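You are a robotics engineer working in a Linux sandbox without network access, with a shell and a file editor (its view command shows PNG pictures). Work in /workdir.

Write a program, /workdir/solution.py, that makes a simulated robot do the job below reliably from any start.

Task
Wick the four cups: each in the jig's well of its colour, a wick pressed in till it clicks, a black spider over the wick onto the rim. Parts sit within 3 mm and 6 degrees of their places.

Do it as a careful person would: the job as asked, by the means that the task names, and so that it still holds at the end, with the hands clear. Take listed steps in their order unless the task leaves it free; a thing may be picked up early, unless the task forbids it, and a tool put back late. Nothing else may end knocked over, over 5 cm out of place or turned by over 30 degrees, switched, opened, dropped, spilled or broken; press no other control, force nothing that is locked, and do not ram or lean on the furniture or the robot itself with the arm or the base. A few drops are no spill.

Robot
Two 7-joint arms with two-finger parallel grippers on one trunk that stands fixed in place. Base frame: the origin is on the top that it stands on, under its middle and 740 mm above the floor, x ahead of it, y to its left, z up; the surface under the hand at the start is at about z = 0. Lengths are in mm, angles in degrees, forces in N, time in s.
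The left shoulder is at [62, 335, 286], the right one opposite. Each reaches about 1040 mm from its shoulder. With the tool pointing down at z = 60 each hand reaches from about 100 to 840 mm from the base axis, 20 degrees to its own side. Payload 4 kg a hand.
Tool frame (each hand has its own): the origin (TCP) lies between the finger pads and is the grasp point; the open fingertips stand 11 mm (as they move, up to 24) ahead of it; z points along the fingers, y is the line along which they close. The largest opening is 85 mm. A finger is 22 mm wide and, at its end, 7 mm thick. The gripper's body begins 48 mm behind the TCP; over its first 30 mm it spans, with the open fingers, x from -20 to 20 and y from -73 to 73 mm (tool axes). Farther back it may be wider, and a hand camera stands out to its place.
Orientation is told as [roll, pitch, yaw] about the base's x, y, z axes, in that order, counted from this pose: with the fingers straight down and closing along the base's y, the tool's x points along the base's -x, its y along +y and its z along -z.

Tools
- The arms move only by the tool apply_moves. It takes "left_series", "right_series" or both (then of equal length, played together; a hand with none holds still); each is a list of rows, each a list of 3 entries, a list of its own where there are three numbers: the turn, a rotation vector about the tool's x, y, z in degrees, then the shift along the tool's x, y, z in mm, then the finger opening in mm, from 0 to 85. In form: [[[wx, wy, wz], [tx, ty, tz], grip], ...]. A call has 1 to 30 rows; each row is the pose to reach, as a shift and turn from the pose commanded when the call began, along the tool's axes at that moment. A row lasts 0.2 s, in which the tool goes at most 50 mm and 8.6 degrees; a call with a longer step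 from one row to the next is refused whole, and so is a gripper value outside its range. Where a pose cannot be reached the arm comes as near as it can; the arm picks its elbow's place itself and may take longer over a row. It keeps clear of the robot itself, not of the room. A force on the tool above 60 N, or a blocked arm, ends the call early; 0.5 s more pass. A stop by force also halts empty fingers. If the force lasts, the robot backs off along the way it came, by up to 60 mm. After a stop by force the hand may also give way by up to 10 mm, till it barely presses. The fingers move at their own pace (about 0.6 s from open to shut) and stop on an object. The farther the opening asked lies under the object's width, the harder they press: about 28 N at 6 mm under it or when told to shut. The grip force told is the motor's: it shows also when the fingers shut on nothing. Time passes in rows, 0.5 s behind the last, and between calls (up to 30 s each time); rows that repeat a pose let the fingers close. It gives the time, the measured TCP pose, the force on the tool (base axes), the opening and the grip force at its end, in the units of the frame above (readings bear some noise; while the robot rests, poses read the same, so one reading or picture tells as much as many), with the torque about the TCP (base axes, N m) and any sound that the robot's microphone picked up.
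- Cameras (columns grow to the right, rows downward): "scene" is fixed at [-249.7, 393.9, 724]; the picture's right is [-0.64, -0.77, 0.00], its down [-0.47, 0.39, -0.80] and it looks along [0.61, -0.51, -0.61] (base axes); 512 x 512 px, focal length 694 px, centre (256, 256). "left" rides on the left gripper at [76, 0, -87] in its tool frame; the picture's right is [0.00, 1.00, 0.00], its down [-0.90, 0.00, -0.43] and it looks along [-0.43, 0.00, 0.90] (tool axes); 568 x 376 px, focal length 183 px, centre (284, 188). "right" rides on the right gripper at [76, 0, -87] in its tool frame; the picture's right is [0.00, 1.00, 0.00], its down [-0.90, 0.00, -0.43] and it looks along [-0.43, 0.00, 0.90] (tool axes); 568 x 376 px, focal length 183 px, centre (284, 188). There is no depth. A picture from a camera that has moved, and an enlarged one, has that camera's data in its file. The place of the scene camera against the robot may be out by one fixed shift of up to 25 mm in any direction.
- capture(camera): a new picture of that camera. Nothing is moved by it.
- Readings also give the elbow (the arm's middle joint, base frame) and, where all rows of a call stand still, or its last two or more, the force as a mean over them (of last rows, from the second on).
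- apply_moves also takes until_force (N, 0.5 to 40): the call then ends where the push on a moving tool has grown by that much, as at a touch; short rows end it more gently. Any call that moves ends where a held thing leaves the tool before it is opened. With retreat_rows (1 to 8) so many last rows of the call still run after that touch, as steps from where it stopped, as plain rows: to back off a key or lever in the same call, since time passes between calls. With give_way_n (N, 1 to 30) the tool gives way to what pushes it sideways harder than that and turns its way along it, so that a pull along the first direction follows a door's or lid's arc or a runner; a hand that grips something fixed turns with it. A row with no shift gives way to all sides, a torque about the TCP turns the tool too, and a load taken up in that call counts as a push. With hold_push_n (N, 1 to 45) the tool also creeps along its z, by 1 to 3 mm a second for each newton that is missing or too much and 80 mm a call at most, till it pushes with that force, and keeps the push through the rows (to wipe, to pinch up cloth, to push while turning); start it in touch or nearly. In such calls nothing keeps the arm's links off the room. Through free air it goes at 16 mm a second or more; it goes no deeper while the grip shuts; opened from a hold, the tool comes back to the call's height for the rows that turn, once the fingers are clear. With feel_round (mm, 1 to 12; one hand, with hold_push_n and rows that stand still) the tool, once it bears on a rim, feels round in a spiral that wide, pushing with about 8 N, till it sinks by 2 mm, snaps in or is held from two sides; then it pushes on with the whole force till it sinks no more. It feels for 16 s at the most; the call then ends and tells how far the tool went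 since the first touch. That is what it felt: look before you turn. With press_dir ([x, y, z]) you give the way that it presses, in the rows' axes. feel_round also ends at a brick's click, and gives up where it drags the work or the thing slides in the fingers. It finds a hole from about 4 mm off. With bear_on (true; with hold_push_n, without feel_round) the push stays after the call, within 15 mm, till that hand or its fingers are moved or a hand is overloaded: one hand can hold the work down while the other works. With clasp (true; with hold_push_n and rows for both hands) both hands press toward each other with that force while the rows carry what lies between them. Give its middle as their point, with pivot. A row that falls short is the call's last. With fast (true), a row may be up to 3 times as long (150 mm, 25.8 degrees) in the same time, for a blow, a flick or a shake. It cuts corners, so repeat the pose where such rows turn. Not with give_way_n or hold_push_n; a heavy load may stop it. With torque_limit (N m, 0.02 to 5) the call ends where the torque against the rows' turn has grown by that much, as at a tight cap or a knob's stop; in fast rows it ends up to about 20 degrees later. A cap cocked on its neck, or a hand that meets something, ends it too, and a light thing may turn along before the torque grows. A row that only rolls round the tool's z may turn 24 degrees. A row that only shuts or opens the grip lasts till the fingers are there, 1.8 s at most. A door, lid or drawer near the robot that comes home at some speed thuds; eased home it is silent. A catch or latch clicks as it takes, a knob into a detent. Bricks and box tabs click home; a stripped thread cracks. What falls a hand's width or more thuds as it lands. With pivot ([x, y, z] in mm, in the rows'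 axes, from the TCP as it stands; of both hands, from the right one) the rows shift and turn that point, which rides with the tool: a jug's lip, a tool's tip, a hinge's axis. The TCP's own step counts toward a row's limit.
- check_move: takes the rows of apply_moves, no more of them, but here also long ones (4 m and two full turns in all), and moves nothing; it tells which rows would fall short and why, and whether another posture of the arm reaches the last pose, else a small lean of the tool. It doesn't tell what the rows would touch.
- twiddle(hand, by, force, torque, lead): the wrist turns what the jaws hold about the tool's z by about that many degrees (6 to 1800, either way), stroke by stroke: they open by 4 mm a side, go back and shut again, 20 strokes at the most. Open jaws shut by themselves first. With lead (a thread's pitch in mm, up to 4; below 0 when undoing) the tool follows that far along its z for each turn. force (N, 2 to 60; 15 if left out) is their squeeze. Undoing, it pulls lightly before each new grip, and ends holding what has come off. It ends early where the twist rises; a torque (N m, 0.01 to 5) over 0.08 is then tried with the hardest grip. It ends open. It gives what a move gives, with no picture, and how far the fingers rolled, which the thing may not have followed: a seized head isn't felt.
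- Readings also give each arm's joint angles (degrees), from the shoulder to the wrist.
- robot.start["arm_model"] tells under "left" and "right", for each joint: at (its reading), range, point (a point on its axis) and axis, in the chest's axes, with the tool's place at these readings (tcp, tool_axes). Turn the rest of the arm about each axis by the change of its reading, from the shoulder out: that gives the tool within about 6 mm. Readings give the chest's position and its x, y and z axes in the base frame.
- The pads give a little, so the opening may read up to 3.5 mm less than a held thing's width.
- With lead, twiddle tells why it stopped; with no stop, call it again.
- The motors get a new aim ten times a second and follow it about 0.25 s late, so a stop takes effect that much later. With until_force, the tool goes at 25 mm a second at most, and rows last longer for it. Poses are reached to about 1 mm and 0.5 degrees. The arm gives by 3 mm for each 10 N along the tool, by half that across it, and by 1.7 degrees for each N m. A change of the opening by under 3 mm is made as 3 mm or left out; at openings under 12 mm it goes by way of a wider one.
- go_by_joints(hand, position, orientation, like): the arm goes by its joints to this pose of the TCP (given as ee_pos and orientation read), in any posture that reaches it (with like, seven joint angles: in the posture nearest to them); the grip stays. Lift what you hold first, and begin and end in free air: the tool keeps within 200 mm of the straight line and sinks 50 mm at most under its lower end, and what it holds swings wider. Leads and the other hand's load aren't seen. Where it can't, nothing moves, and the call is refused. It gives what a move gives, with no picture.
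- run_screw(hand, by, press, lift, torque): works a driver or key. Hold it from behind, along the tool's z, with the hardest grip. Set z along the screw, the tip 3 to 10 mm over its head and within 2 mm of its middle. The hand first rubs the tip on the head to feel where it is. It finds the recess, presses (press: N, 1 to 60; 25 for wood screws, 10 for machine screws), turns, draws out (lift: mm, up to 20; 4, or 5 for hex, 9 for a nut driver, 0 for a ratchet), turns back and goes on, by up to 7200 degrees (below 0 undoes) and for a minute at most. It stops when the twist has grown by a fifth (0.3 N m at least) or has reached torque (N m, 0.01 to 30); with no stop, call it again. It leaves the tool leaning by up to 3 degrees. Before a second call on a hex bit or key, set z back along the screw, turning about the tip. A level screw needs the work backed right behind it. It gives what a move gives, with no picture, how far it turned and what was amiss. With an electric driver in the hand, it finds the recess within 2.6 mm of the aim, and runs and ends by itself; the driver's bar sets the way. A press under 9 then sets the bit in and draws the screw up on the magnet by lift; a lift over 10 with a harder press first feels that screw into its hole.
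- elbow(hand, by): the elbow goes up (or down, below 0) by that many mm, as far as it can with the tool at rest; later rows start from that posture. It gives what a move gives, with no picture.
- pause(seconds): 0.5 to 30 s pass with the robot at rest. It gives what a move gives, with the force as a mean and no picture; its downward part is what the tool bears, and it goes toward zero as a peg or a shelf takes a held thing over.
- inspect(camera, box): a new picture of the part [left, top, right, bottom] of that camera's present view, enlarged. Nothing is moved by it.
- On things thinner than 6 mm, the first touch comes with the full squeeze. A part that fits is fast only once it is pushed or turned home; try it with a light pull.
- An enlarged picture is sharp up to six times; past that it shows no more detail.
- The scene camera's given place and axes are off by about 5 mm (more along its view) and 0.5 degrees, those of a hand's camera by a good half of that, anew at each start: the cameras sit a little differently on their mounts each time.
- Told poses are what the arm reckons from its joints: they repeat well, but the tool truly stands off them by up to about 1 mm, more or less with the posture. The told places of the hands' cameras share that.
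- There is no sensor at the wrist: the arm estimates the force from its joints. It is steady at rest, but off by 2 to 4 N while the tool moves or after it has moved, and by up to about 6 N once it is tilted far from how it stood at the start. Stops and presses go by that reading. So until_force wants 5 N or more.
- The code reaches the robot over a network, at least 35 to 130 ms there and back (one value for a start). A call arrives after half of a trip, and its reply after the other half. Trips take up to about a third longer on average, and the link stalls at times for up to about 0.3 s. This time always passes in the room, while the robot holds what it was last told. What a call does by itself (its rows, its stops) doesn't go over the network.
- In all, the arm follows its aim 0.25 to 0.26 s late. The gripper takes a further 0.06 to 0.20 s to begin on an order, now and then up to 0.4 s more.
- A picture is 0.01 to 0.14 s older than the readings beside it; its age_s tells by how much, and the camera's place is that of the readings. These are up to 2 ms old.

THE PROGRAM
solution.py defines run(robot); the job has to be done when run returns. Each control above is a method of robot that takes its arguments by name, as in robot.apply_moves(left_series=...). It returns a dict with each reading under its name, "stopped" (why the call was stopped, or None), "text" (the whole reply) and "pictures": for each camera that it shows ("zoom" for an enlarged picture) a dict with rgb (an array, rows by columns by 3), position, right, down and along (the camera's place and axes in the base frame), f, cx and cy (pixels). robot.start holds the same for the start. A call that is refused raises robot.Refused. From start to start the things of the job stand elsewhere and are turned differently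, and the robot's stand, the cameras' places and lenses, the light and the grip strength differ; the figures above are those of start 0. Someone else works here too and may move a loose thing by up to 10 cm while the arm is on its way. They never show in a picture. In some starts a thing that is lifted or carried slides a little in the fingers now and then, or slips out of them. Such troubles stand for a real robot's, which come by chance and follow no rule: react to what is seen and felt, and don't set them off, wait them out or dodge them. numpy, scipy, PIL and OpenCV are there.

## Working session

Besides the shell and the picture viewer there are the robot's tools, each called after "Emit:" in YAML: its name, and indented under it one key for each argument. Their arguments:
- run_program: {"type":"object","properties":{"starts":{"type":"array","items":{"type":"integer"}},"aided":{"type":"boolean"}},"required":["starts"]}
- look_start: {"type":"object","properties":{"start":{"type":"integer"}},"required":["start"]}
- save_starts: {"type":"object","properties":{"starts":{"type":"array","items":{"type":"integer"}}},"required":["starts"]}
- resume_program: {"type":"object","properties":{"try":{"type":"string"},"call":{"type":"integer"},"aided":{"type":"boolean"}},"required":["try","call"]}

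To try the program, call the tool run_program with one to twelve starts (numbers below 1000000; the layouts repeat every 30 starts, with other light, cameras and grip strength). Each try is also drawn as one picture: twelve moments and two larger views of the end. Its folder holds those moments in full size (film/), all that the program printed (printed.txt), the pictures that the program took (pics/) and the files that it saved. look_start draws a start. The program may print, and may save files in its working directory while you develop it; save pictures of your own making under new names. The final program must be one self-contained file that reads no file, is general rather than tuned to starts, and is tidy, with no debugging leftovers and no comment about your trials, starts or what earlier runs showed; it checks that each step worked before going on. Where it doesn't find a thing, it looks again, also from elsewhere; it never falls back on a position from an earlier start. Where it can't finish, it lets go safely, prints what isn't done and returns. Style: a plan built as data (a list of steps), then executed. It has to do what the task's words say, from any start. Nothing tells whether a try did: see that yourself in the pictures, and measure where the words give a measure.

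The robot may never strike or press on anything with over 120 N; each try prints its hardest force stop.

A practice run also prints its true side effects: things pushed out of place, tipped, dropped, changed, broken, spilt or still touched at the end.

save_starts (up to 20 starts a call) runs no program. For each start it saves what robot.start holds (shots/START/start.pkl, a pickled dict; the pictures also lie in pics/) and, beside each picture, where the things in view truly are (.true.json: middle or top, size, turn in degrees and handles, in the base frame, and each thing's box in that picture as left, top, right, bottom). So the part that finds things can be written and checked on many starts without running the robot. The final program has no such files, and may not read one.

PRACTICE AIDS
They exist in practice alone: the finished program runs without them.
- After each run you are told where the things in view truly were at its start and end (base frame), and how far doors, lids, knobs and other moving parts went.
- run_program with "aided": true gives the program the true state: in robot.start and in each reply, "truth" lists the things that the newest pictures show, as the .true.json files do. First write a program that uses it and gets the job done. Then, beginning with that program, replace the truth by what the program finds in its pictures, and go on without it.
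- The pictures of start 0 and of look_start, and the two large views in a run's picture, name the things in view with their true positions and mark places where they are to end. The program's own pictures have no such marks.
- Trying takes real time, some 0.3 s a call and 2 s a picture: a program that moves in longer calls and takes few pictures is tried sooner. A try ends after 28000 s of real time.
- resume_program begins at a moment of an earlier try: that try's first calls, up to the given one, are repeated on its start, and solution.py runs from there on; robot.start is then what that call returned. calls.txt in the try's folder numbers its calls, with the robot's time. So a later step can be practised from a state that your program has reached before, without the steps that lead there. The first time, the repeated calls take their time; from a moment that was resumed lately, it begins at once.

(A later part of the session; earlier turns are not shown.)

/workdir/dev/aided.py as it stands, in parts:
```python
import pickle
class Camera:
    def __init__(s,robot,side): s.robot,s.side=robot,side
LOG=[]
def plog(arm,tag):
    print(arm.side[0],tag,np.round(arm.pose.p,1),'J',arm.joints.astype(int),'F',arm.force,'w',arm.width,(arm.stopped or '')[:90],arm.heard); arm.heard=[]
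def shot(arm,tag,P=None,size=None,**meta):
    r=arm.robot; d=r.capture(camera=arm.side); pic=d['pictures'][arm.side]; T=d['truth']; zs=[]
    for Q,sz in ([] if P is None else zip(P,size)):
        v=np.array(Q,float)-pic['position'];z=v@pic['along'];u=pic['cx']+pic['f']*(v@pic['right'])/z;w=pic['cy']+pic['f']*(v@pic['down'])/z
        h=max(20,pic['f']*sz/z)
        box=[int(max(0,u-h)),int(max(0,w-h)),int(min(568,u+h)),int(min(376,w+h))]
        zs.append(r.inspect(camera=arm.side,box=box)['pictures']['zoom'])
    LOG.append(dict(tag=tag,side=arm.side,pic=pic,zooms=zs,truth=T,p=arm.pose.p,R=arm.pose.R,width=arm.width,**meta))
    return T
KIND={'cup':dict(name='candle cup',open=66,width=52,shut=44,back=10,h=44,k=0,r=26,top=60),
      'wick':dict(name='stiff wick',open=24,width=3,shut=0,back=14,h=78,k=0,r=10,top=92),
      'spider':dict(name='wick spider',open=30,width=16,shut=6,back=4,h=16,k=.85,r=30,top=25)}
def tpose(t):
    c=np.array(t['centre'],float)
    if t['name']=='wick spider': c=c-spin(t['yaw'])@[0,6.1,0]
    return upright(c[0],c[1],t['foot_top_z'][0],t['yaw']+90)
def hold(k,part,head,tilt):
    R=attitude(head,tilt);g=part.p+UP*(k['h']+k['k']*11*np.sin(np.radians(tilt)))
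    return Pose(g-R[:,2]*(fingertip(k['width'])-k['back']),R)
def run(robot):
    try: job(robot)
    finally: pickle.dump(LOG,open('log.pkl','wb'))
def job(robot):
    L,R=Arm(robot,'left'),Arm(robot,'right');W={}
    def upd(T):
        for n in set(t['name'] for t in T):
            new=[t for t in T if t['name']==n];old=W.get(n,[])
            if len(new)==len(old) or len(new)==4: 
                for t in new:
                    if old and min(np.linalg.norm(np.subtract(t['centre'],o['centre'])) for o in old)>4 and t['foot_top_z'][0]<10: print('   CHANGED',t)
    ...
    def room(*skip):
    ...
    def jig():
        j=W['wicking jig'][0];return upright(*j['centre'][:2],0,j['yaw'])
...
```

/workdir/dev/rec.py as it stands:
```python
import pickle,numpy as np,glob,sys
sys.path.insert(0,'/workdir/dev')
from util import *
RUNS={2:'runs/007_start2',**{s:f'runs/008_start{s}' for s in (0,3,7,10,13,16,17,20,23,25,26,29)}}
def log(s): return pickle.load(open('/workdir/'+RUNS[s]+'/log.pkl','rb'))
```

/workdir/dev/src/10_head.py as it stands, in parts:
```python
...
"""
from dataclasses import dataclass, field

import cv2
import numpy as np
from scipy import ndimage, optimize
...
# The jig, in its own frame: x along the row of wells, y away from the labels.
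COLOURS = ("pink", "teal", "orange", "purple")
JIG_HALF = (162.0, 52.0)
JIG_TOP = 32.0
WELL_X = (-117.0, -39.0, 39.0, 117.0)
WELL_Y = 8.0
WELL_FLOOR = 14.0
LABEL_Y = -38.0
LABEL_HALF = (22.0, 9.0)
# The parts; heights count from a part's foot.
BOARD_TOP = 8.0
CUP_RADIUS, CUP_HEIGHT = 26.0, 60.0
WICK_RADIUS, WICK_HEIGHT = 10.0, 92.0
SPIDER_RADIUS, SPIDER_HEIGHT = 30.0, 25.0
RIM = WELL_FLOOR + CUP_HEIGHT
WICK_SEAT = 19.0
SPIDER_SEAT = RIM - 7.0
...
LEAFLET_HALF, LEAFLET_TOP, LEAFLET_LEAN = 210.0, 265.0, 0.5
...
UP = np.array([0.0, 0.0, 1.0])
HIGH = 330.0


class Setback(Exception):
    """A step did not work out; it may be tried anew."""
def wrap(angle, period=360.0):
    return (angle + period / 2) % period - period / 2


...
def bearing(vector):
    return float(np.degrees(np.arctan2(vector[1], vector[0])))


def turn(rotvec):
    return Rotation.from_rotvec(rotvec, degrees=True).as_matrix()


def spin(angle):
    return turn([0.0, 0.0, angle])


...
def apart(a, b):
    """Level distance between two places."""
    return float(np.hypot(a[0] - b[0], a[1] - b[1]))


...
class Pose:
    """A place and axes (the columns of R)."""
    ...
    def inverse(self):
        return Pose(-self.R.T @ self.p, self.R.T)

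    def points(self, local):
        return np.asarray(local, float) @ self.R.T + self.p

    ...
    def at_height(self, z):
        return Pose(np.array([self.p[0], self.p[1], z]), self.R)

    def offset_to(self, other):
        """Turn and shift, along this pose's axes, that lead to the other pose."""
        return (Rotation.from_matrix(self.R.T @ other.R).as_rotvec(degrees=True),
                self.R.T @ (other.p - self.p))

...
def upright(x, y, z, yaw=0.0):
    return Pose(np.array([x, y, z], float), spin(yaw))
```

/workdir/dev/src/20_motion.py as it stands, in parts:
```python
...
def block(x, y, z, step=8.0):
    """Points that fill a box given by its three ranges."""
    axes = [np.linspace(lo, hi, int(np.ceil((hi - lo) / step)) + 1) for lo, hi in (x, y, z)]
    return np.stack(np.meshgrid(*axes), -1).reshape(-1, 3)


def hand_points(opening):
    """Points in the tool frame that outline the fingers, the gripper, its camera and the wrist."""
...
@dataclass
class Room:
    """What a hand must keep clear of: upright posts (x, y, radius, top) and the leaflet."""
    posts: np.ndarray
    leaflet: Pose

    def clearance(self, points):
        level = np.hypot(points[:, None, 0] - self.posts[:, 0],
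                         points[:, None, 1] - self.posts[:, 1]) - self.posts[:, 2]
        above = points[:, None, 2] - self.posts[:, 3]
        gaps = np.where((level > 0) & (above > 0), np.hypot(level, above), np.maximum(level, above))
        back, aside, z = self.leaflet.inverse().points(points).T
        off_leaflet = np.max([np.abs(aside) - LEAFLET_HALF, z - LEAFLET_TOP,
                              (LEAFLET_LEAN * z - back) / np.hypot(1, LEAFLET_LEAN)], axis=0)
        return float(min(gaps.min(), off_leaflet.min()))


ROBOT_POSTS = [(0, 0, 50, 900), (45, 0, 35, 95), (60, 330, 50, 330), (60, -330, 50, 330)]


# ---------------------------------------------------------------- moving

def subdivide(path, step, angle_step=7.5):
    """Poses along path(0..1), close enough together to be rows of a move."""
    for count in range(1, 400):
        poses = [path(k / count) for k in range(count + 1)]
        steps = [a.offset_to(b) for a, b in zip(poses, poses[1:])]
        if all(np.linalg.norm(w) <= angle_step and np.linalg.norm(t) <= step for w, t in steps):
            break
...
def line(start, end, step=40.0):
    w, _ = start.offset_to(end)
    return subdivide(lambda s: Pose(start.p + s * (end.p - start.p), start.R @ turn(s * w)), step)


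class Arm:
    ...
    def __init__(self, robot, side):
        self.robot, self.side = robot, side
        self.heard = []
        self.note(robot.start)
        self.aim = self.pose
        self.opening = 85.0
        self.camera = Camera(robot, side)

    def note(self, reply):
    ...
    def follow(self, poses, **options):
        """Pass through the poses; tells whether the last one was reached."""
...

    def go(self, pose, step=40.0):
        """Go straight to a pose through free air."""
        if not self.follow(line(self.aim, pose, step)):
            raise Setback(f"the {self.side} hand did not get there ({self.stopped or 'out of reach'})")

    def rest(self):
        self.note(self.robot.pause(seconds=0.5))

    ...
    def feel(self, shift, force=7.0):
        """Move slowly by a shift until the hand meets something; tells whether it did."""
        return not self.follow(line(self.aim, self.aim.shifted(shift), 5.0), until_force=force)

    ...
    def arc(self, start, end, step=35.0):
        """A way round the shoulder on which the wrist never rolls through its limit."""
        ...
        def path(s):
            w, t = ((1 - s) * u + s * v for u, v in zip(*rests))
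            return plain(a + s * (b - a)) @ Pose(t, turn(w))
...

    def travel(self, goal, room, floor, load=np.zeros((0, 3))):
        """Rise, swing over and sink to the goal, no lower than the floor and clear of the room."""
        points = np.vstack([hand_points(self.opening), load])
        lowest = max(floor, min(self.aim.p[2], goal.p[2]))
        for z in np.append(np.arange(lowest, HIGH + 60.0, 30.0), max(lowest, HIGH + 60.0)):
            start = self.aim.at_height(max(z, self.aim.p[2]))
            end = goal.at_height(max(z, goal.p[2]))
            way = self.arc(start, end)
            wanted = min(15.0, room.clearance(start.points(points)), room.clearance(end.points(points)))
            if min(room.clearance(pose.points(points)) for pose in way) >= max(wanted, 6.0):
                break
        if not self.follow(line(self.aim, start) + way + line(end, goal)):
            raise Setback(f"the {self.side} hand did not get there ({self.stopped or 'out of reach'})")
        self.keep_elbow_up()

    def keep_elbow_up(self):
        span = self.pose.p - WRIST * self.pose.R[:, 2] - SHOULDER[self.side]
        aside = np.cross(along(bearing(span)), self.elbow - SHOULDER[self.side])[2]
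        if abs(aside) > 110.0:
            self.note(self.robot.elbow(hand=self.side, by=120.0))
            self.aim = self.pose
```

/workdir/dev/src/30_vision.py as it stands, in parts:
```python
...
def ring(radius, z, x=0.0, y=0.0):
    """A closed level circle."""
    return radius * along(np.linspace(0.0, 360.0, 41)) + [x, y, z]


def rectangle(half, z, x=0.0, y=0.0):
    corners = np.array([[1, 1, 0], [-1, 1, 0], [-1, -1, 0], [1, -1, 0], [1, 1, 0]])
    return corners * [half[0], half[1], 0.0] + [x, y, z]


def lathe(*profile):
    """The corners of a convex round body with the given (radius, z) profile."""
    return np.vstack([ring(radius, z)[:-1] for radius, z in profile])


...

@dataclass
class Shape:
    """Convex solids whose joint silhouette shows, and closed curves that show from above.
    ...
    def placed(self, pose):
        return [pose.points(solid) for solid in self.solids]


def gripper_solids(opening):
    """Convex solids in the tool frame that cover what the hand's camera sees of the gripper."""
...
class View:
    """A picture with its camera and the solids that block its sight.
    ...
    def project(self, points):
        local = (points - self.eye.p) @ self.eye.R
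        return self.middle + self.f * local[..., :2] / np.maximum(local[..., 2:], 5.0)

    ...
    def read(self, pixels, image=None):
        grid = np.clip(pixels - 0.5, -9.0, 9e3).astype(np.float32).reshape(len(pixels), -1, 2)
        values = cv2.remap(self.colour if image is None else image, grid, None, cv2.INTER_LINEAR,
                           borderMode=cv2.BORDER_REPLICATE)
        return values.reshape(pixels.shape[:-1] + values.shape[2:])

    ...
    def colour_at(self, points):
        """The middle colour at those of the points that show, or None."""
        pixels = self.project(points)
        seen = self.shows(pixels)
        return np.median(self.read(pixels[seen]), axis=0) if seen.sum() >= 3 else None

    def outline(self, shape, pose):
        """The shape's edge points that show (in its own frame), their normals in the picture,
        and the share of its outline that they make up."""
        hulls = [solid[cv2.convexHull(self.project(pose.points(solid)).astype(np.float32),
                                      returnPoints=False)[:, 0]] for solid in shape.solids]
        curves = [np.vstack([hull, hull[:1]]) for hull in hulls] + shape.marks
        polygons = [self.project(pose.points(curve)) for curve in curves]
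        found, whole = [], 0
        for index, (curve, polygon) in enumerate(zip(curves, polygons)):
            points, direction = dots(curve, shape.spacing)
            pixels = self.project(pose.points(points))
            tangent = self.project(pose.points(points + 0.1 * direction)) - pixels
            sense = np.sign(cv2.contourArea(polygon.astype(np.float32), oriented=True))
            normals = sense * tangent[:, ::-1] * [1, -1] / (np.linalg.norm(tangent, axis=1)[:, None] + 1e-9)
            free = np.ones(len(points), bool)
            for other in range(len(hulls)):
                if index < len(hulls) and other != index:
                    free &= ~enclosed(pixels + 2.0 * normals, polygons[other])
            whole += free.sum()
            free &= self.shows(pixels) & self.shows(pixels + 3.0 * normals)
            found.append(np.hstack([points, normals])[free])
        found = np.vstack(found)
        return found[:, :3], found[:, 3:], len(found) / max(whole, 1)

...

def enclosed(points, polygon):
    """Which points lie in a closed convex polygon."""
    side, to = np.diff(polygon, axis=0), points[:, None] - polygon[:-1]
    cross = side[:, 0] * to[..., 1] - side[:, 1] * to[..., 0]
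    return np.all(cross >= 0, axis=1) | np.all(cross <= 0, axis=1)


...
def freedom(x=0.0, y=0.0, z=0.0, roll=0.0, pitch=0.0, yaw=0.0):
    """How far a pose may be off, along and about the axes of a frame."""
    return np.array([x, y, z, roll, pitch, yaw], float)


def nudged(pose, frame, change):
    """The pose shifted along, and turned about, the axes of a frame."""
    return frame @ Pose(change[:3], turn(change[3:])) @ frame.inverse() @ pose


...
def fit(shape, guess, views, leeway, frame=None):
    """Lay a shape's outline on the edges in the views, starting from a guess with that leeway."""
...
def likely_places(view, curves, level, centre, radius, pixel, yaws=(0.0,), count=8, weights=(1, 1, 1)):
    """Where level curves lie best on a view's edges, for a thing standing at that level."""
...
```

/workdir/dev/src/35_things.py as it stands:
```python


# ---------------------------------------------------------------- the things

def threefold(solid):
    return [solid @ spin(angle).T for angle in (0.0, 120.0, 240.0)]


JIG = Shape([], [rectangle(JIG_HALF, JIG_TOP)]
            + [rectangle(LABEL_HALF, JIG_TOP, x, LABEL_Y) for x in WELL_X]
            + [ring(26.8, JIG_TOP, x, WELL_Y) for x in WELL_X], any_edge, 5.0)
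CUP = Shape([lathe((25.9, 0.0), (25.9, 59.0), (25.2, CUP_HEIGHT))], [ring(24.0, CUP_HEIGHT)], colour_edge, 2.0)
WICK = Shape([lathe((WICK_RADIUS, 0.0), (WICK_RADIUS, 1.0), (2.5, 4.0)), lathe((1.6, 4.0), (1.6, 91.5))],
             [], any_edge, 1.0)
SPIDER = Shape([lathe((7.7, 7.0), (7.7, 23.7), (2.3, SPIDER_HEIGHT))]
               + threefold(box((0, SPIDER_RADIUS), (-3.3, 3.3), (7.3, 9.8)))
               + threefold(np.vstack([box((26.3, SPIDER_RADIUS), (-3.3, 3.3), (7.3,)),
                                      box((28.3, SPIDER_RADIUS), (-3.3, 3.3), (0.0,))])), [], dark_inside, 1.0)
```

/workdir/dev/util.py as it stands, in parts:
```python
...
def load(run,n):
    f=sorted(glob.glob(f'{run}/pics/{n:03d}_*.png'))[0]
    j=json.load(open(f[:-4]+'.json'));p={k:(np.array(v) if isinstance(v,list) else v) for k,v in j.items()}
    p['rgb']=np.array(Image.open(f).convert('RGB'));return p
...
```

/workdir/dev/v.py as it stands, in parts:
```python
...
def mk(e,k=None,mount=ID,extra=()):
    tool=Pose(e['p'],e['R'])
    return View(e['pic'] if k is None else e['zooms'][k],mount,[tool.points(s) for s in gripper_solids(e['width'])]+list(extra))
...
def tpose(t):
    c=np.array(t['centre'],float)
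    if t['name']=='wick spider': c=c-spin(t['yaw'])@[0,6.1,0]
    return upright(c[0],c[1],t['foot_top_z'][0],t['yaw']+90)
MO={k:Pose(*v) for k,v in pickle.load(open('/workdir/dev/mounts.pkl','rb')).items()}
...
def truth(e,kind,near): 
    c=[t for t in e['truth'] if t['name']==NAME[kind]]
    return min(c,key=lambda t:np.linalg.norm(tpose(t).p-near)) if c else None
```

```bash
cd /workdir && python3 - <<'E'
import re
s=open('dev/src/30_vision.py').read()
s=s.replace("""        curves = [np.vstack([hull, hull[:1]]) for hull in hulls] + shape.marks
""","""        above = pose.inverse().points(self.eye.p)[2]
        curves = ([np.vstack([hull, hull[:1]]) for hull in hulls]
                  + [mark for mark in shape.marks if above > mark[0, 2]])
""")
open('dev/src/30_vision.py','w').write(s)
E
cat > dev/t7.py <<'E'
exec(open('/workdir/dev/v.py').read());exec(open('/workdir/dev/src/35_things.py').read())
np.set_printoptions(suppress=True,linewidth=200)
def ang(v): return np.degrees(np.arctan2(v[2],v[1]))
def cup_hue(view,pose):
    a=view.colour_at(pose.points(ring(25,59.7)))
    b=view.colour_at(pose.points(lathe((20,60),(14,60))))
    return None if a is None or b is None else a-b
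import collections;G=collections.defaultdict(list)
S={'cup':CUP,'wick':WICK,'spider':SPIDER};rng=np.random.default_rng(1)
for s in RUNS:
  L=log(s);off={}
  for e in L:
    if ' ' not in e['tag'] or e['tag']=='lost high':continue
    what,kind=e['tag'].split();m=MO[s,e['side']];tool=Pose(e['p'],e['R'])
    if what in('pick','placed'):
        v=mk(e,0,m);near=e.get('at',e.get('dest'));t=truth(e,kind,near);T=tpose(t)
        if np.linalg.norm(T.p-near)>6:continue
        g=nudged(T,Pose(T.p),rng.uniform(-1,1,6)*[3,3,4,0,0,5 if kind=='spider' else 0])
        sh=S[kind] if (what,kind)!=('placed','wick') else Shape([lathe((1.6,35),(1.6,91.5))],[],any_edge,1.)
        f=fit(sh,g,[v],freedom(4,4,5,1.5,1.5,6 if kind=='spider' else 0));d=f.pose.p-T.p
        G[e['tag']].append([np.hypot(*d[:2]),d[2],f.pose.lean,wrap(f.pose.yaw-T.yaw) if kind=='spider' else 0,f.support,f.seen])
        if kind=='cup':
            d=cup_hue(v,f.pose);G[e['tag'],e['i']].append([np.hypot(*d[1:]),ang(d)])
    if what in('grasp','over','near'):
        v=mk(e,0,m);g=tool@Pose(*e['rel']);t=truth(e,kind,g.p);T=tpose(t)
        if np.linalg.norm(T.p-g.p)>8:continue
        y=tool.R[:,1];z=g.R[:,2];fr=Pose(g.p+z*dict(cup=44,wick=78,spider=16)[kind],np.column_stack([np.cross(y,z),y,z]))
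        f=fit(S[kind],g,[v],freedom(dict(cup=2,wick=1,spider=2)[kind],1,3,.7,dict(cup=2,wick=1.5,spider=3)[kind],6 if kind=='spider' else 0),fr);d=(f.pose.p-T.p)@fr.R
        G[e['tag']].append([d[0],d[1],d[2],f.pose.lean-t['tilt'],wrap(f.pose.yaw-T.yaw,120) if kind=='spider' else 0,f.support,f.seen])
for k in sorted(G,key=str): print(k,len(G[k]),np.round(np.percentile(G[k],[0,50,100],axis=0).T,2).tolist())
E
python3 dev/t7.py
```

```text
('pick cup', 0) 13 [[0.12, 0.18, 0.31], [-3.12, 0.01, 6.32]]
('pick cup', 1) 13 [[0.34, 0.39, 0.47], [-150.47, -147.83, -146.03]]
('pick cup', 2) 13 [[0.36, 0.46, 0.62], [57.19, 59.16, 63.69]]
('pick cup', 3) 13 [[0.17, 0.24, 0.36], [-70.8, -67.3, -62.12]]
('placed cup', 0) 12 [[0.14, 0.19, 0.35], [-7.68, 3.13, 10.0]]
('placed cup', 1) 12 [[0.23, 0.34, 0.39], [-150.55, -148.19, -144.79]]
('placed cup', 2) 13 [[0.23, 0.43, 0.76], [53.23, 59.5, 61.86]]
('placed cup', 3) 12 [[0.21, 0.25, 0.32], [-75.74, -67.06, -62.84]]
grasp cup 52 [[-1.27, 0.46, 2.85], [-1.65, -0.51, 1.34], [-1.08, -0.47, 0.16], [0.03, 0.3, 1.2], [0.0, 0.0, 0.0], [0.52, 0.72, 0.87], [0.58, 0.63, 0.72]]
grasp spider 48 [[-2.08, -0.23, 0.82], [-1.55, 0.44, 1.44], [-1.03, -0.17, 1.22], [0.01, 0.59, 2.39], [-0.7, 0.06, 1.13], [0.74, 0.9, 0.96], [0.37, 0.47, 0.71]]
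grasp wick 52 [[-1.49, 0.64, 1.99], [-1.82, 0.36, 1.55], [-1.32, -0.01, 0.58], [0.04, 0.47, 1.16], [0.0, 0.0, 0.0], [0.83, 0.92, 0.95], [0.47, 0.52, 0.58]]
near cup 49 [[-1.26, 0.3, 2.99], [-2.13, -0.69, 1.69], [-0.98, -0.26, 0.75], [-0.75, 0.27, 1.13], [0.0, 0.0, 0.0], [0.53, 0.76, 0.88], [0.58, 0.62, 0.71]]
near spider 45 [[-2.3, 0.13, 1.72], [-1.21, 0.2, 1.52], [-1.24, -0.15, 3.04], [-1.62, 0.59, 3.41], [-0.88, -0.02, 1.1], [0.71, 0.89, 0.96], [0.36, 0.48, 0.73]]
near wick 50 [[-1.92, 0.35, 1.55], [-1.76, 0.24, 1.73], [-0.13, 1.01, 1.68], [-0.38, 0.38, 0.98], [0.0, 0.0, 0.0], [0.64, 0.89, 0.94], [0.47, 0.53, 0.61]]
over cup 49 [[-1.03, 0.59, 2.72], [-2.57, -0.77, 1.21], [-0.83, -0.32, 0.58], [-0.83, 0.31, 1.49], [0.0, 0.0, 0.0], [0.56, 0.76, 0.86], [0.58, 0.63, 0.71]]
over spider 45 [[-2.05, -0.01, 2.24], [-1.05, 0.22, 1.73], [-1.11, -0.21, 3.12], [-1.95, 0.68, 2.43], [-1.21, -0.06, 0.99], [0.7, 0.9, 0.97], [0.37, 0.48, 0.74]]
over wick 50 [[-1.57, 0.43, 2.13], [-1.6, 0.41, 1.67], [-0.92, 0.23, 1.8], [-0.42, 0.35, 1.17], [0.0, 0.0, 0.0], [0.74, 0.87, 0.94], [0.48, 0.53, 0.58]]
pick cup 52 [[0.19, 1.22, 3.13], [-0.8, -0.33, 0.21], [0.04, 0.31, 1.42], [0.0, 0.0, 0.0], [0.58, 0.69, 0.86], [0.84, 0.94, 1.0]]
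pick spider 52 [[0.19, 1.06, 2.0], [-0.91, 0.03, 0.91], [0.03, 0.26, 0.54], [-0.6, 0.05, 0.64], [0.75, 0.82, 0.9], [0.93, 1.0, 1.0]]
pick wick 52 [[0.26, 1.39, 2.37], [-2.25, -0.44, 0.77], [0.02, 0.44, 1.34], [0.0, 0.0, 0.0], [0.84, 0.92, 0.96], [1.0, 1.0, 1.0]]
placed cup 49 [[0.09, 1.33, 4.18], [-1.56, 0.27, 0.79], [0.02, 0.27, 2.7], [0.0, 0.0, 0.0], [0.53, 0.73, 0.82], [0.84, 0.98, 1.0]]
placed spider 42 [[0.05, 1.16, 2.06], [-1.2, -0.11, 1.2], [0.1, 0.49, 1.38], [-0.64, -0.07, 0.69], [0.67, 0.76, 0.88], [1.0, 1.0, 1.0]]
placed wick 47 [[0.32, 2.0, 5.28], [-3.73, 0.74, 4.24], [0.1, 0.49, 1.1], [0.0, 0.0, 0.0], [0.74, 0.86, 0.93], [1.0, 1.0, 1.0]]
```

```bash
cd /workdir && cp dev/src/20_motion.py dev/old_motion.py && python3 - <<'E'
s=open('dev/src/20_motion.py').read()
a=s.index('@dataclass\nclass Room');b=s.index('# ---------------------------------------------------------------- moving')
s=s[:a]+'''class Room:
    """A map of how high things stand on the table, drawn from their convex solids."""
    CELL, CORNER, SIZE = 2.0, np.array([-200.0, -1000.0]), np.array([600, 1000])

    def __init__(self, solids):
        self.maps = {0: np.zeros(self.SIZE[::-1], np.float32)}
        for solid in sorted(solids, key=lambda solid: solid[:, 2].max()):
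            cv2.fillConvexPoly(self.maps[0], cv2.convexHull(self.cells(solid)), float(solid[:, 2].max()))

    def cells(self, points):
        return np.clip(np.rint((points[:, :2] - self.CORNER) / self.CELL), 0, self.SIZE - 1).astype(np.int32)

    def ground(self, points, margin=0):
        """The height of the highest thing within a margin of each point."""
        if margin not in self.maps:
            disc = cv2.getStructuringElement(cv2.MORPH_ELLIPSE, (2 * int(margin / self.CELL) + 1,) * 2)
            self.maps[margin] = cv2.dilate(self.maps[0], disc)
        column, row = self.cells(points).T
        return self.maps[margin][row, column]

    def rise(self, points, margin, level=0.0):
        """How far the points must go up to clear, by a margin, all that stands above a level."""
        ground = self.ground(points, margin)
        return float(np.max(np.where(ground > level + 1.0, ground + margin, -np.inf) - points[:, 2]))


'''+s[b:]
s=s.replace("self.camera = Camera(robot, side)","self.camera = Camera(self)")
a=s.index('    def travel(');b=s.index('    def keep_elbow_up')
s=s[:a]+'''    def travel(self, goal, room, load=None):
        """Go to a pose over whatever stands in the way; a load is carried slowly and low."""
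        points, floor, step = hand_points(self.opening), FREE_AIR, 35.0
        if load is not None:
            points, floor, step = np.vstack([points, load]), CARRY_HEIGHT, 16.0
        way = [self.aim] + self.arc(self.aim, goal, step)
        rises = [max(room.rise(pose.points(points), 12), floor - pose.points(points)[:, 2].min()) for pose in way]
        needed = np.array([pose.p[2] for pose in way]) + rises
        needed = np.maximum(np.where(needed > 2 * HIGH, 0.0, needed), min(self.aim.p[2], goal.p[2]))
        needed[[0, -1]] = np.maximum(needed[[0, -1]], [self.aim.p[2], goal.p[2]])
        rows_apart = np.abs(np.subtract.outer(np.arange(len(way)), np.arange(len(way))))
        heights = np.max(needed - 0.8 * step * np.maximum(rows_apart - 1, 0), axis=1)
        way = [pose.at_height(z) for pose, z in zip(way, heights)]
        self.go(way[0], step)
        self.pass_through(way[1:])
        self.go(goal, step)
        if load is None:
            self.keep_elbow_up()

'''+s[b:]
s=s.replace('''    def go(self, pose, step=40.0):
        """Go straight to a pose through free air."""
        if not self.follow(line(self.aim, pose, step)):
            raise Setback(f"the {self.side} hand did not get there ({self.stopped or 'out of reach'})")
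''','''    def pass_through(self, poses):
        if not self.follow(poses):
            raise Setback(f"the {self.side} hand: {self.stopped or 'out of reach'}")

    def go(self, pose, step=35.0):
        """Go straight to a pose through free air."""
        if max(np.linalg.norm(part) for part in self.aim.offset_to(pose)) > 0.05:
            self.pass_through(line(self.aim, pose, step))
''')
s=s.replace('''        """Move slowly by a shift until the hand meets something; tells whether it did."""''','''        """Move slowly by a shift until the hand meets something; tells whether it ended early."""''')
s=s.replace("        self.opening = 85.0\n","        self.opening = 85.0\n        self.holds = None\n")
open('dev/src/20_motion.py','w').write(s)
s=open('dev/src/10_head.py').read()
s=s.replace("HIGH = 330.0\n","\n# Heights: of a parked hand, of empty fingers on their way, and of a carried part's foot.\nHIGH, FREE_AIR, CARRY_HEIGHT = 330.0, 130.0, 30.0\n")
s=s.replace("import cv2\n","from itertools import permutations\n\nimport cv2\n").replace("from dataclasses import dataclass, field\n\n","from dataclasses import dataclass, field\n")
s=s.replace('COLOURS = ("pink", "teal", "orange", "purple")\n','')
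s=s.replace("BOARD_TOP = 8.0\n","BOARD_TOP = 8.0\nBOARD_HALVES = ((90.0, 90.0), (110.0, 100.0))\n")
open('dev/src/10_head.py','w').write(s)
s=open('dev/src/30_vision.py').read()
s=s.replace('''def enclosed(points, polygon):''','''class Camera:
    """The camera on a hand."""

    def __init__(self, arm):
        self.arm = arm
        self.mount = Pose(np.zeros(3))
        self.whole = View(self.picture(), self.mount)
        self.place = arm.pose.inverse() @ self.whole.told

    def picture(self, box=None):
        robot, side = self.arm.robot, self.arm.side
        if box is None:
            return robot.capture(camera=side)["pictures"][side]
        return robot.inspect(camera=side, box=box)["pictures"]["zoom"]

    def look(self, points=None, blinds=()):
        """A view, enlarged on the points if there are any; a dim one is the mean of several pictures."""
        self.arm.rest()
        box = None
        if points is not None:
            self.whole.eye = self.arm.pose @ self.place @ self.mount
            pixels = self.whole.project(points)
            low = np.clip(pixels.min(0) - 8.0, 0.0, self.whole.size - 60.0)
            high = np.clip(pixels.max(0) + 8.0, low + 40.0, self.whole.size)
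            box = [int(value) for value in (*low, *high)]
        pictures = [self.picture(box)]
        if np.percentile(pictures[0]["rgb"], 80) < 60:
            pictures += [self.picture(box) for _ in range(3)]
        mean = dict(pictures[0], rgb=np.mean([picture["rgb"] for picture in pictures], axis=0))
        gripper = [self.arm.pose.points(solid) for solid in gripper_solids(self.arm.width)]
        return View(mean, self.mount, gripper + list(blinds))


def enclosed(points, polygon):''')
open('dev/src/30_vision.py','w').write(s)
E
cat > dev/src/35_things.py <<'E'


# ---------------------------------------------------------------- the things

def threefold(solid):
    return [solid @ spin(angle).T for angle in (0.0, 120.0, 240.0)]


def strip(half_width, start, end, z):
    """The two long sides of a bar that lies along x."""
    return [np.array([[start, y, z], [end, y, z]]) for y in (-half_width, half_width)]


def leaflet_slice(low, high):
    return np.vstack([box((LEAFLET_LEAN * z,), (-LEAFLET_HALF, LEAFLET_HALF), (z,)) for z in (low, high)])


ROBOT_SOLIDS = [lathe((radius, 0.0), (radius, top)) + [x, y, 0.0] for x, y, radius, top in
                ((0, 0, 50, 900), (45, 0, 35, 95), (60, 330, 50, 330), (60, -330, 50, 330))]
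JIG_SOLID = box((-JIG_HALF[0], JIG_HALF[0]), (-JIG_HALF[1], JIG_HALF[1]), (0.0, JIG_TOP))
JIG = Shape([], [rectangle(JIG_HALF, JIG_TOP)]
            + [rectangle(LABEL_HALF, JIG_TOP, x, LABEL_Y) for x in WELL_X]
            + [ring(26.8, JIG_TOP, x, WELL_Y) for x in WELL_X], any_edge, 5.0)
LEAFLET = Shape([leaflet_slice(0.0, LEAFLET_TOP)], [], bright_inside, 6.0)

# A colour's tint on a label against the jig's wood, and its hue on a cup's rim against the cup's inside.
LABEL_TINT = {"pink": (0.06, -0.26), "teal": (-0.54, -0.51), "orange": (0.08, 0.21), "purple": (0.01, -0.56)}
RIM_HUE = {"pink": 0.0, "teal": -148.0, "orange": 59.0, "purple": -67.0}


@dataclass
class Rest:
    """A way in which a part can lie on a level top: its pose, and its edges as seen from above."""
    pose: Pose
    curves: list
    yaws: np.ndarray
    pixel: float
    leeway: np.ndarray


@dataclass(eq=False)
class Kind:
    """A kind of part: how it looks, how it is held and where it belongs."""
    name: str
    shape: Shape
    shape_in_well: Shape
    standing: Rest
    lying: Rest
    support: float          # the least share of its outline that has to lie on edges
    period: float           # the turn after which it looks the same; 0 if it is round
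    radius: float
    height: float
    width: float            # of what the fingers close on
    opening: float
    squeeze: float
    finger_heights: tuple   # of the fingertips over its foot: when it stands, when it lies
    finger_depth: float     # how far the fingertips reach past the pinch
    hover: float            # its foot's height before it goes in
    seat: float


UPRIGHT = upright(0.0, 0.0, 0.0)
CUP_SHAPE = Shape([lathe((25.9, 0.0), (25.9, 59.0), (25.2, CUP_HEIGHT))], [ring(24.0, CUP_HEIGHT)], colour_edge, 2.0)
WICK_DISC = Shape([lathe((WICK_RADIUS, 0.0), (WICK_RADIUS, 1.0), (2.5, 4.0))], [], any_edge, 1.0)
SPIDER_SHAPE = Shape([lathe((7.7, 7.0), (7.7, 23.7), (2.3, SPIDER_HEIGHT))]
                     + threefold(box((0.0, SPIDER_RADIUS), (-3.3, 3.3), (7.3, 9.8)))
                     + threefold(np.vstack([box((26.3, SPIDER_RADIUS), (-3.3, 3.3), (7.3,)),
                                            box((28.3, SPIDER_RADIUS), (-3.3, 3.3), (0.0,))])),
                     [], dark_inside, 1.0)

CUP = Kind(
    "cup", CUP_SHAPE, CUP_SHAPE,
    Rest(UPRIGHT, CUP_SHAPE.marks, np.zeros(1), 1.5, freedom(2, 2)),
    Rest(Pose(np.array([-30.0, 0.0, CUP_RADIUS]), turn([0.0, 90.0, 0.0])), strip(26.5, -30.0, 30.0, CUP_RADIUS),
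         np.arange(0.0, 180.0, 5.0), 2.5, freedom(10, 3, yaw=5)),
    support=0.38, period=0.0, radius=CUP_RADIUS, height=CUP_HEIGHT, width=52.0, opening=66.0, squeeze=46.0,
    finger_heights=(34.0, 18.0), finger_depth=10.0, hover=JIG_TOP + 12.0, seat=WELL_FLOOR)
WICK = Kind(
    "wick", Shape(WICK_DISC.solids + [lathe((1.6, 4.0), (1.6, 91.5))], [], any_edge, 1.0),
    Shape([lathe((1.6, 40.0), (1.6, 91.5))], [], any_edge, 1.0),
    Rest(UPRIGHT, [ring(WICK_RADIUS, 1.0)], np.zeros(1), 1.0, freedom(2, 2)),
    Rest(Pose(np.array([-46.0, 0.0, WICK_RADIUS]), turn([0.0, 95.2, 0.0])), strip(1.6, -42.0, 46.0, 5.5),
         np.arange(0.0, 180.0, 2.0), 1.0, freedom(8, 1.5, yaw=2.5)),
    support=0.55, period=0.0, radius=WICK_RADIUS, height=WICK_HEIGHT, width=3.0, opening=24.0, squeeze=0.0,
    finger_heights=(64.0, 26.0), finger_depth=14.0, hover=RIM + 12.0, seat=WICK_SEAT)
SPIDER = Kind(
    "spider", SPIDER_SHAPE, SPIDER_SHAPE,
    Rest(UPRIGHT, [leg for side in strip(3.6, 8.0, SPIDER_RADIUS, 9.0) for leg in threefold(side)],
         np.arange(0.0, 120.0, 6.0), 1.2, freedom(2, 2, yaw=5)),
    None,
    support=0.52, period=120.0, radius=SPIDER_RADIUS, height=SPIDER_HEIGHT, width=15.4, opening=30.0, squeeze=8.0,
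    finger_heights=(12.0, 12.0), finger_depth=4.0, hover=WICK_SEAT + WICK_HEIGHT + 12.0, seat=SPIDER_SEAT)
KINDS = (CUP, WICK, SPIDER)


@dataclass(eq=False)
class Part:
    kind: Kind
    pose: Pose
    colour: str = None
    support: float = 0.0

    @property
    def solids(self):
        return self.kind.shape.placed(self.pose)

    @property
    def corners(self):
        return np.vstack(self.solids)

    @property
    def middle(self):
        return self.pose.points(UP * self.kind.height / 2)

    @property
    def level(self):
        """The height of what it rests on."""
        return float(self.corners[:, 2].min())

    @property
    def lies(self):
        return self.pose.lean > 50.0


# ---------------------------------------------------------------- recognising

def cup_colour(view, pose):
    """The colour of a cup's rim or, if its mouth is turned away, of its wall; None if it has none."""
    if pose.inverse().points(view.eye.p)[2] > CUP_HEIGHT + 30.0:
        painted, plain = ring(25.0, 59.7), lathe((20.0, CUP_HEIGHT), (14.0, CUP_HEIGHT))
    else:
        painted, plain = lathe((12.0, 20.0), (12.0, 40.0)), lathe((48.0, -15.0), (48.0, 75.0))
    painted, plain = view.colour_at(pose.points(painted)), view.colour_at(pose.points(plain))
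    if painted is None or plain is None or np.linalg.norm((painted - plain)[1:]) < 0.04:
        return None
    hue = bearing((painted - plain)[1:])
    return min(RIM_HUE, key=lambda name: abs(wrap(RIM_HUE[name] - hue)))


def recognise(kind, views, guess, leeway, frame=None, shape=None):
    """The part of that kind which the views show near a guessed pose, or None."""
    sighting = fit(shape or kind.shape, guess, views, leeway, frame)
    if sighting.support < kind.support or sighting.seen < 0.25:
        return None
    part = Part(kind, sighting.pose, support=sighting.support)
    if kind is CUP:
        part.colour = next(filter(None, (cup_colour(view, part.pose) for view in views)), None)
        return part if part.colour else None
    if kind is WICK and shape is None:
        return part if fit(WICK_DISC, part.pose, views, freedom(0.3, 0.3)).support > 0.45 else None
    return part


def detect(kind, rest, view, centre, radius, levels):
    """The parts of a kind that rest in that way around a place, between two levels."""
    found = []
    leeway = rest.leeway + freedom(z=0.5 + np.ptp(levels) / 3)
    for place in likely_places(view, rest.curves, np.mean(levels), centre, radius, rest.pixel, rest.yaws):
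        for about in (0.0, 180.0) if rest is kind.lying else (0.0,):
            guess = place @ upright(0.0, 0.0, 0.0, about) @ rest.pose
            found.append(recognise(kind, [view], guess, leeway, place))
    return distinct(found)


def distinct(parts):
    """The best supported of those sightings that overlap."""
    kept = []
    for part in sorted(filter(None, parts), key=lambda part: -part.support):
        if all(np.linalg.norm(part.middle - other.middle) > part.kind.radius + 8.0 for other in kept):
            kept.append(part)
    return kept


def read_labels(views, jig):
    """The labels' colours along the jig, and how badly their tints match those colours."""
    tints = []
    for x in WELL_X:
        label = jig.points(block((x - 16, x + 16), (-43, -33), (JIG_TOP, JIG_TOP), 5.0))
        wood = jig.points(np.vstack([block((at - 2, at + 2), (-46, -30), (JIG_TOP, JIG_TOP), 4.0)
                                     for at in (x - 31, x + 31)]))
        pairs = [(view.colour_at(label), view.colour_at(wood)) for view in views]
        steps = [(a - b)[1:] for a, b in pairs if a is not None and b is not None]
        tints.append(np.median(steps, axis=0) if steps else None)

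    def mismatch(colours):
        return np.mean([0.25 if tint is None else np.linalg.norm(tint - LABEL_TINT[colour])
                        for tint, colour in zip(tints, colours)])
    colours = min(permutations(LABEL_TINT), key=mismatch)
    return colours, mismatch(colours)


def find_jig(view, centre):
    places = likely_places(view, JIG.marks, 0.0, centre, 330.0, 3.0, np.arange(0.0, 360.0, 3.0), 5)
    sightings = [fit(JIG, place, [view], freedom(4, 4, 4, 0.5, 0.5, 2)) for place in places]
    rated = [(sighting.support * np.sqrt(sighting.seen) - read_labels([view], sighting.pose)[1], sighting)
             for sighting in sightings if sighting.support > 0.5]
    rating, sighting = max(rated, key=lambda pair: pair[0], default=(0.0, None))
    return sighting if rating > 0.3 else None


def find_leaflet(view, centre):
    foot = [np.array([[0.0, -LEAFLET_HALF, 0.0], [0.0, LEAFLET_HALF, 0.0]])]
    places = likely_places(view, foot, 0.0, centre, 280.0, 3.0, np.arange(-30.0, 31.0, 2.0), 12)
    sightings = [fit(LEAFLET, place, [view], freedom(5, 40, yaw=2), place) for place in places]
    best = max(sightings, key=lambda sighting: sighting.support * np.sqrt(sighting.seen), default=None)
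    return best.pose if best and best.support > 0.5 and best.seen > 0.25 else None


def find_boards(view, centre, radius):
    """The solids of the boards around a place."""
    solids = []
    for half in BOARD_HALVES:
        shape = Shape([], [rectangle(half, BOARD_TOP)], colour_edge, 4.0)
        for place in likely_places(view, shape.marks, 0.0, centre, radius, 3.0, np.arange(0.0, 180.0, 3.0), 2):
            sighting = fit(shape, place, [view], freedom(3, 3, yaw=2))
            if sighting.support > 0.5 and sighting.seen > 0.6:
                solids.append(sighting.pose.points(box((-half[0], half[0]), (-half[1], half[1]), (0.0, BOARD_TOP))))
                break
    return solids
E
cat > dev/v.py <<'E'
import sys,time;sys.path.insert(0,'/workdir/dev')
from rec import *
for f in ('10_head','20_motion','30_vision','35_things'): exec(open(f'/workdir/dev/src/{f}.py').read())
np.set_printoptions(suppress=True,linewidth=200)
ID=Pose(np.zeros(3))
def mk(e,k=None,mount=ID,extra=()):
    tool=Pose(e['p'],e['R'])
    return View(e['pic'] if k is None else e['zooms'][k],mount,[tool.points(s) for s in gripper_solids(e['width'])]+list(extra))
def nrm(i): return np.clip(i.astype(float)*190/np.percentile(i,80),0,255).astype(np.uint8)
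def draw(pic,view,shape=None,pose=None,col=(255,0,0),im=None,s=1):
    if im is None:
        im=cv2.resize(nrm(pic['rgb']),None,fx=s,fy=s,interpolation=cv2.INTER_CUBIC)
        for c in cv2.findContours(view.open,cv2.RETR_LIST,cv2.CHAIN_APPROX_NONE)[0]: cv2.polylines(im,[(c*s).astype(np.int32)],True,(0,255,0))
    if shape is not None:
        P,n,_=view.outline(shape,pose)
        for u in view.project(pose.points(P)): cv2.circle(im,(int((u[0]*s-.5)*16),int((u[1]*s-.5)*16)),12,col,-1,cv2.LINE_AA,4)
    return im
def tj(e):
    j=[t for t in e['truth'] if t['name']=='wicking jig'];return upright(*j[0]['centre'][:2],0,j[0]['yaw']) if j else None
def tpose(t):
    c=np.array(t['centre'],float)
    if t['name']=='wick spider': c=c-spin(t['yaw'])@[0,6.1,0]
    return upright(c[0],c[1],t['foot_top_z'][0],t['yaw']+90)
MO={k:Pose(*v) for k,v in pickle.load(open('/workdir/dev/mounts.pkl','rb')).items()}
NAME={'cup':'candle cup','wick':'stiff wick','spider':'wick spider'}
def truth(e,kind,near): 
    c=[t for t in e['truth'] if t['name']==NAME[kind]]
    return min(c,key=lambda t:np.linalg.norm(tpose(t).p-near)) if c else None
E
cat > dev/t8.py <<'E'
exec(open('/workdir/dev/v.py').read())
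for s in RUNS:
  L=log(s)
  for e in L:
    if e['tag']!='survey':continue
    t=time.time();v=mk(e,None);j=find_jig(v,(280,0));T=tj(e);lab=read_labels([v],j.pose)
    out=f"{s}{e['side'][0]} jig {apart(j.pose.p,T.p):.0f} {''.join(c[:2] for c in lab[0])} {j.support*j.seen**.5:.2f}-{lab[1]:.2f}"
    v=mk(e,None,MO[s,e['side']]);c=(300,300 if e['side']=='left' else -300);B=find_boards(v,(300,0),520)
    out+=f" boards {[np.round(b.mean(0)[:2]).astype(int).tolist() for b in B]}"
    v=mk(e,1,MO[s,e['side']])
    for k in KINDS:
        P=detect(k,k.standing,v,c,190,(0,8))
        out+=f" {k.name} "+','.join((p.colour or '')[:2]+(f"{np.linalg.norm(p.pose.p-tpose(truth(e,k.name,p.pose.p)).p):.0f}") for p in P)
    print(out,f't{time.time()-t:.1f}')
E
python3 dev/t8.py
```

```text
2l jig 2 piteorpu 0.78-0.09 boards [[290, 397], [289, -201]] cup pi4,or5,pu3,te9 wick  spider  t4.1
2r jig 4 piteorpu 0.66-0.16 boards [[291, 397], [290, -202]] cup  wick 5,6,5,5 spider 1,2,3,1 t4.2
0l jig 5 piteorpu 0.68-0.19 boards [[340, 241], [340, -350]] cup pu2,te3,pi1 wick  spider  t4.3
0r jig 4 piteorpu 0.73-0.16 boards [[341, 239], [339, -352]] cup  wick 6,6,7,7 spider 6,5,7,4 t4.2
3l jig 4 piteorpu 0.69-0.08 boards [[326, 340], [338, -250]] cup pu3,or10 wick  spider  t3.7
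3r jig 4 piteorpu 0.75-0.11 boards [[328, 341], [339, -250]] cup  wick 4,4,4,5 spider 2,3,3,3 t3.5
7l jig 3 piteorpu 0.78-0.08 boards [[323, 295], [342, -299]] cup pu2,te10,pi3,or12 wick  spider  t3.6
7r jig 4 piteorpu 0.74-0.12 boards [[324, 293], [341, -301]] cup  wick 4,5,5,5 spider 6,4,4,5 t4.7
10l jig 3 piteorpu 0.77-0.10 boards [[289, 289], [296, -299]] cup te12,pu1 wick  spider  t3.9
10r jig 8 piteorpu 0.74-0.14 boards [[289, 288], [299, -299]] cup  wick 4,4,4,5 spider 3,3,3,4 t4.2
13l jig 2 piteorpu 0.76-0.12 boards [[326, 252], [354, -345]] cup pu1,or3,te2,pi3 wick  spider  t4.0
13r jig 1 piteorpu 0.74-0.14 boards [[327, 251], [354, -342]] cup or332 wick 6,5,5,5 spider 4,5,3,5 t4.2
16l jig 9 piteorpu 0.72-0.13 boards [[223, 383], [242, -200]] cup pi2,pu4,or6 wick  spider  t4.1
16r jig 5 piteorpu 0.68-0.11 boards [[222, 384], [240, -202]] cup  wick 6,5,5,5 spider 2,1,1,4 t4.2
17l jig 3 piteorpu 0.75-0.14 boards [[340, 233], [345, -357]] cup te2,pu1,pi8 wick  spider  t4.0
17r jig 2 piteorpu 0.84-0.09 boards [[341, 231], [344, -360]] cup  wick 5,6,6,6 spider 5,2,2,2 t4.4
20l jig 7 piteorpu 0.68-0.11 boards [[234, 232], [238, -353]] cup pi8,or9,te4,pu12 wick  spider  t4.1
20r jig 2 piteorpu 0.72-0.06 boards [[245, -375], [236, -353]] cup  wick 6,5,6 spider 5,5,4,5 t3.8
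23l jig 6 piteorpu 0.82-0.05 boards [[335, 195], [339, -400]] cup pu2,or8,te2,pi6 wick  spider  t4.4
23r jig 3 piteorpu 0.80-0.05 boards [[334, 193], [341, -399]] cup  wick 5,4,5,4 spider 4,5,3,4 t4.2
25l jig 4 piteorpu 0.67-0.11 boards [[243, 236], [241, -352]] cup or5,pi7,te3,pu11 wick  spider  t3.8
25r jig 4 piteorpu 0.70-0.09 boards [[251, -372], [240, -351]] cup  wick 4,6,5 spider 6,4,4,5 t3.7
26l jig 4 piteorpu 0.81-0.12 boards [[271, 274], [291, -300]] cup or3,te11,pu3,pi5 wick  spider  t3.9
26r jig 5 piteorpu 0.78-0.14 boards [[269, 274], [291, -299]] cup  wick 4,5,5,5 spider 4,3,3,3 t4.5
29l jig 1 piteorpu 0.78-0.05 boards [[337, 193], [340, -401]] cup pu1,or2,te2,pi7 wick  spider  t4.4
29r jig 2 piteorpu 0.80-0.06 boards [[336, 193], [340, -400]] cup  wick 4,5,6,6 spider 4,6,6,5 t4.2
```

```bash
cd /workdir && cat > dev/t9.py <<'E'
exec(open('/workdir/dev/v.py').read())
def L2(w): return lambda step: np.linalg.norm(step*[w,1,1],axis=-1)
V=[]
for s in RUNS:
  e=log(s)[2];V.append((s,mk(e,1,MO[s,'left']),[tpose(t) for t in e['truth'] if t['name']=='candle cup']))
for cur,name in(([ring(24,60)],'24'),([ring(23.5,60)],'23.5'),([ring(24,60),ring(26,59)],'24+26')):
 for wt in((1,1,1),(.3,1,1)):
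  R=[]
  for s,v,T in V:
    C=likely_places(v,cur,8,(300,300),190,1.5,(0,),20,wt)
    R+=[next((i for i,c in enumerate(C) if apart(c.p,t.p)<5),99) for t in T]
  print(name,wt,np.sort(R)[-8:])
for w in(.3,.6,1):
  S=Shape(CUP_SHAPE.solids,CUP_SHAPE.marks,L2(w),2.);A=[];B=[]
  for s,v,T in V:
    for c in likely_places(v,[ring(24,60)],8,(300,300),190,1.5,(0,),10):
        f=fit(S,c,[v],freedom(2,2));d=min(apart(f.pose.p,t.p) for t in T);(A if d<5 else B).append((f.support,d))
  print(w,np.round(np.sort(np.array(A)[:,0])[:6],2),np.round(np.sort(np.array(B)[:,0])[-6:],2),np.round(np.percentile(np.array(A)[:,1],[50,100]),1))
E
python3 dev/t9.py
```

```text
24 (1, 1, 1) [ 3  3  3  4  5  7 99 99]
24 (0.3, 1, 1) [ 3  3  4  4  4 99 99 99]
23.5 (1, 1, 1) [3 3 3 3 3 3 5 8]
23.5 (0.3, 1, 1) [3 3 3 3 3 3 5 5]
24+26 (1, 1, 1) [3 3 3 3 4 4 5 5]
24+26 (0.3, 1, 1) [ 3  3  3  3  4  4  4 99]
0.3 [0.29 0.32 0.38 0.38 0.39 0.39] [0.27 0.3  0.3  0.3  0.31 0.33] [1.7 3.7]
0.6 [0.37 0.38 0.41 0.43 0.44 0.45] [0.29 0.3  0.34 0.35 0.35 0.37] [1.5 4.2]
1 [0.39 0.4  0.46 0.49 0.49 0.5 ] [0.31 0.34 0.37 0.38 0.39 0.39] [1.4 4.1]
```

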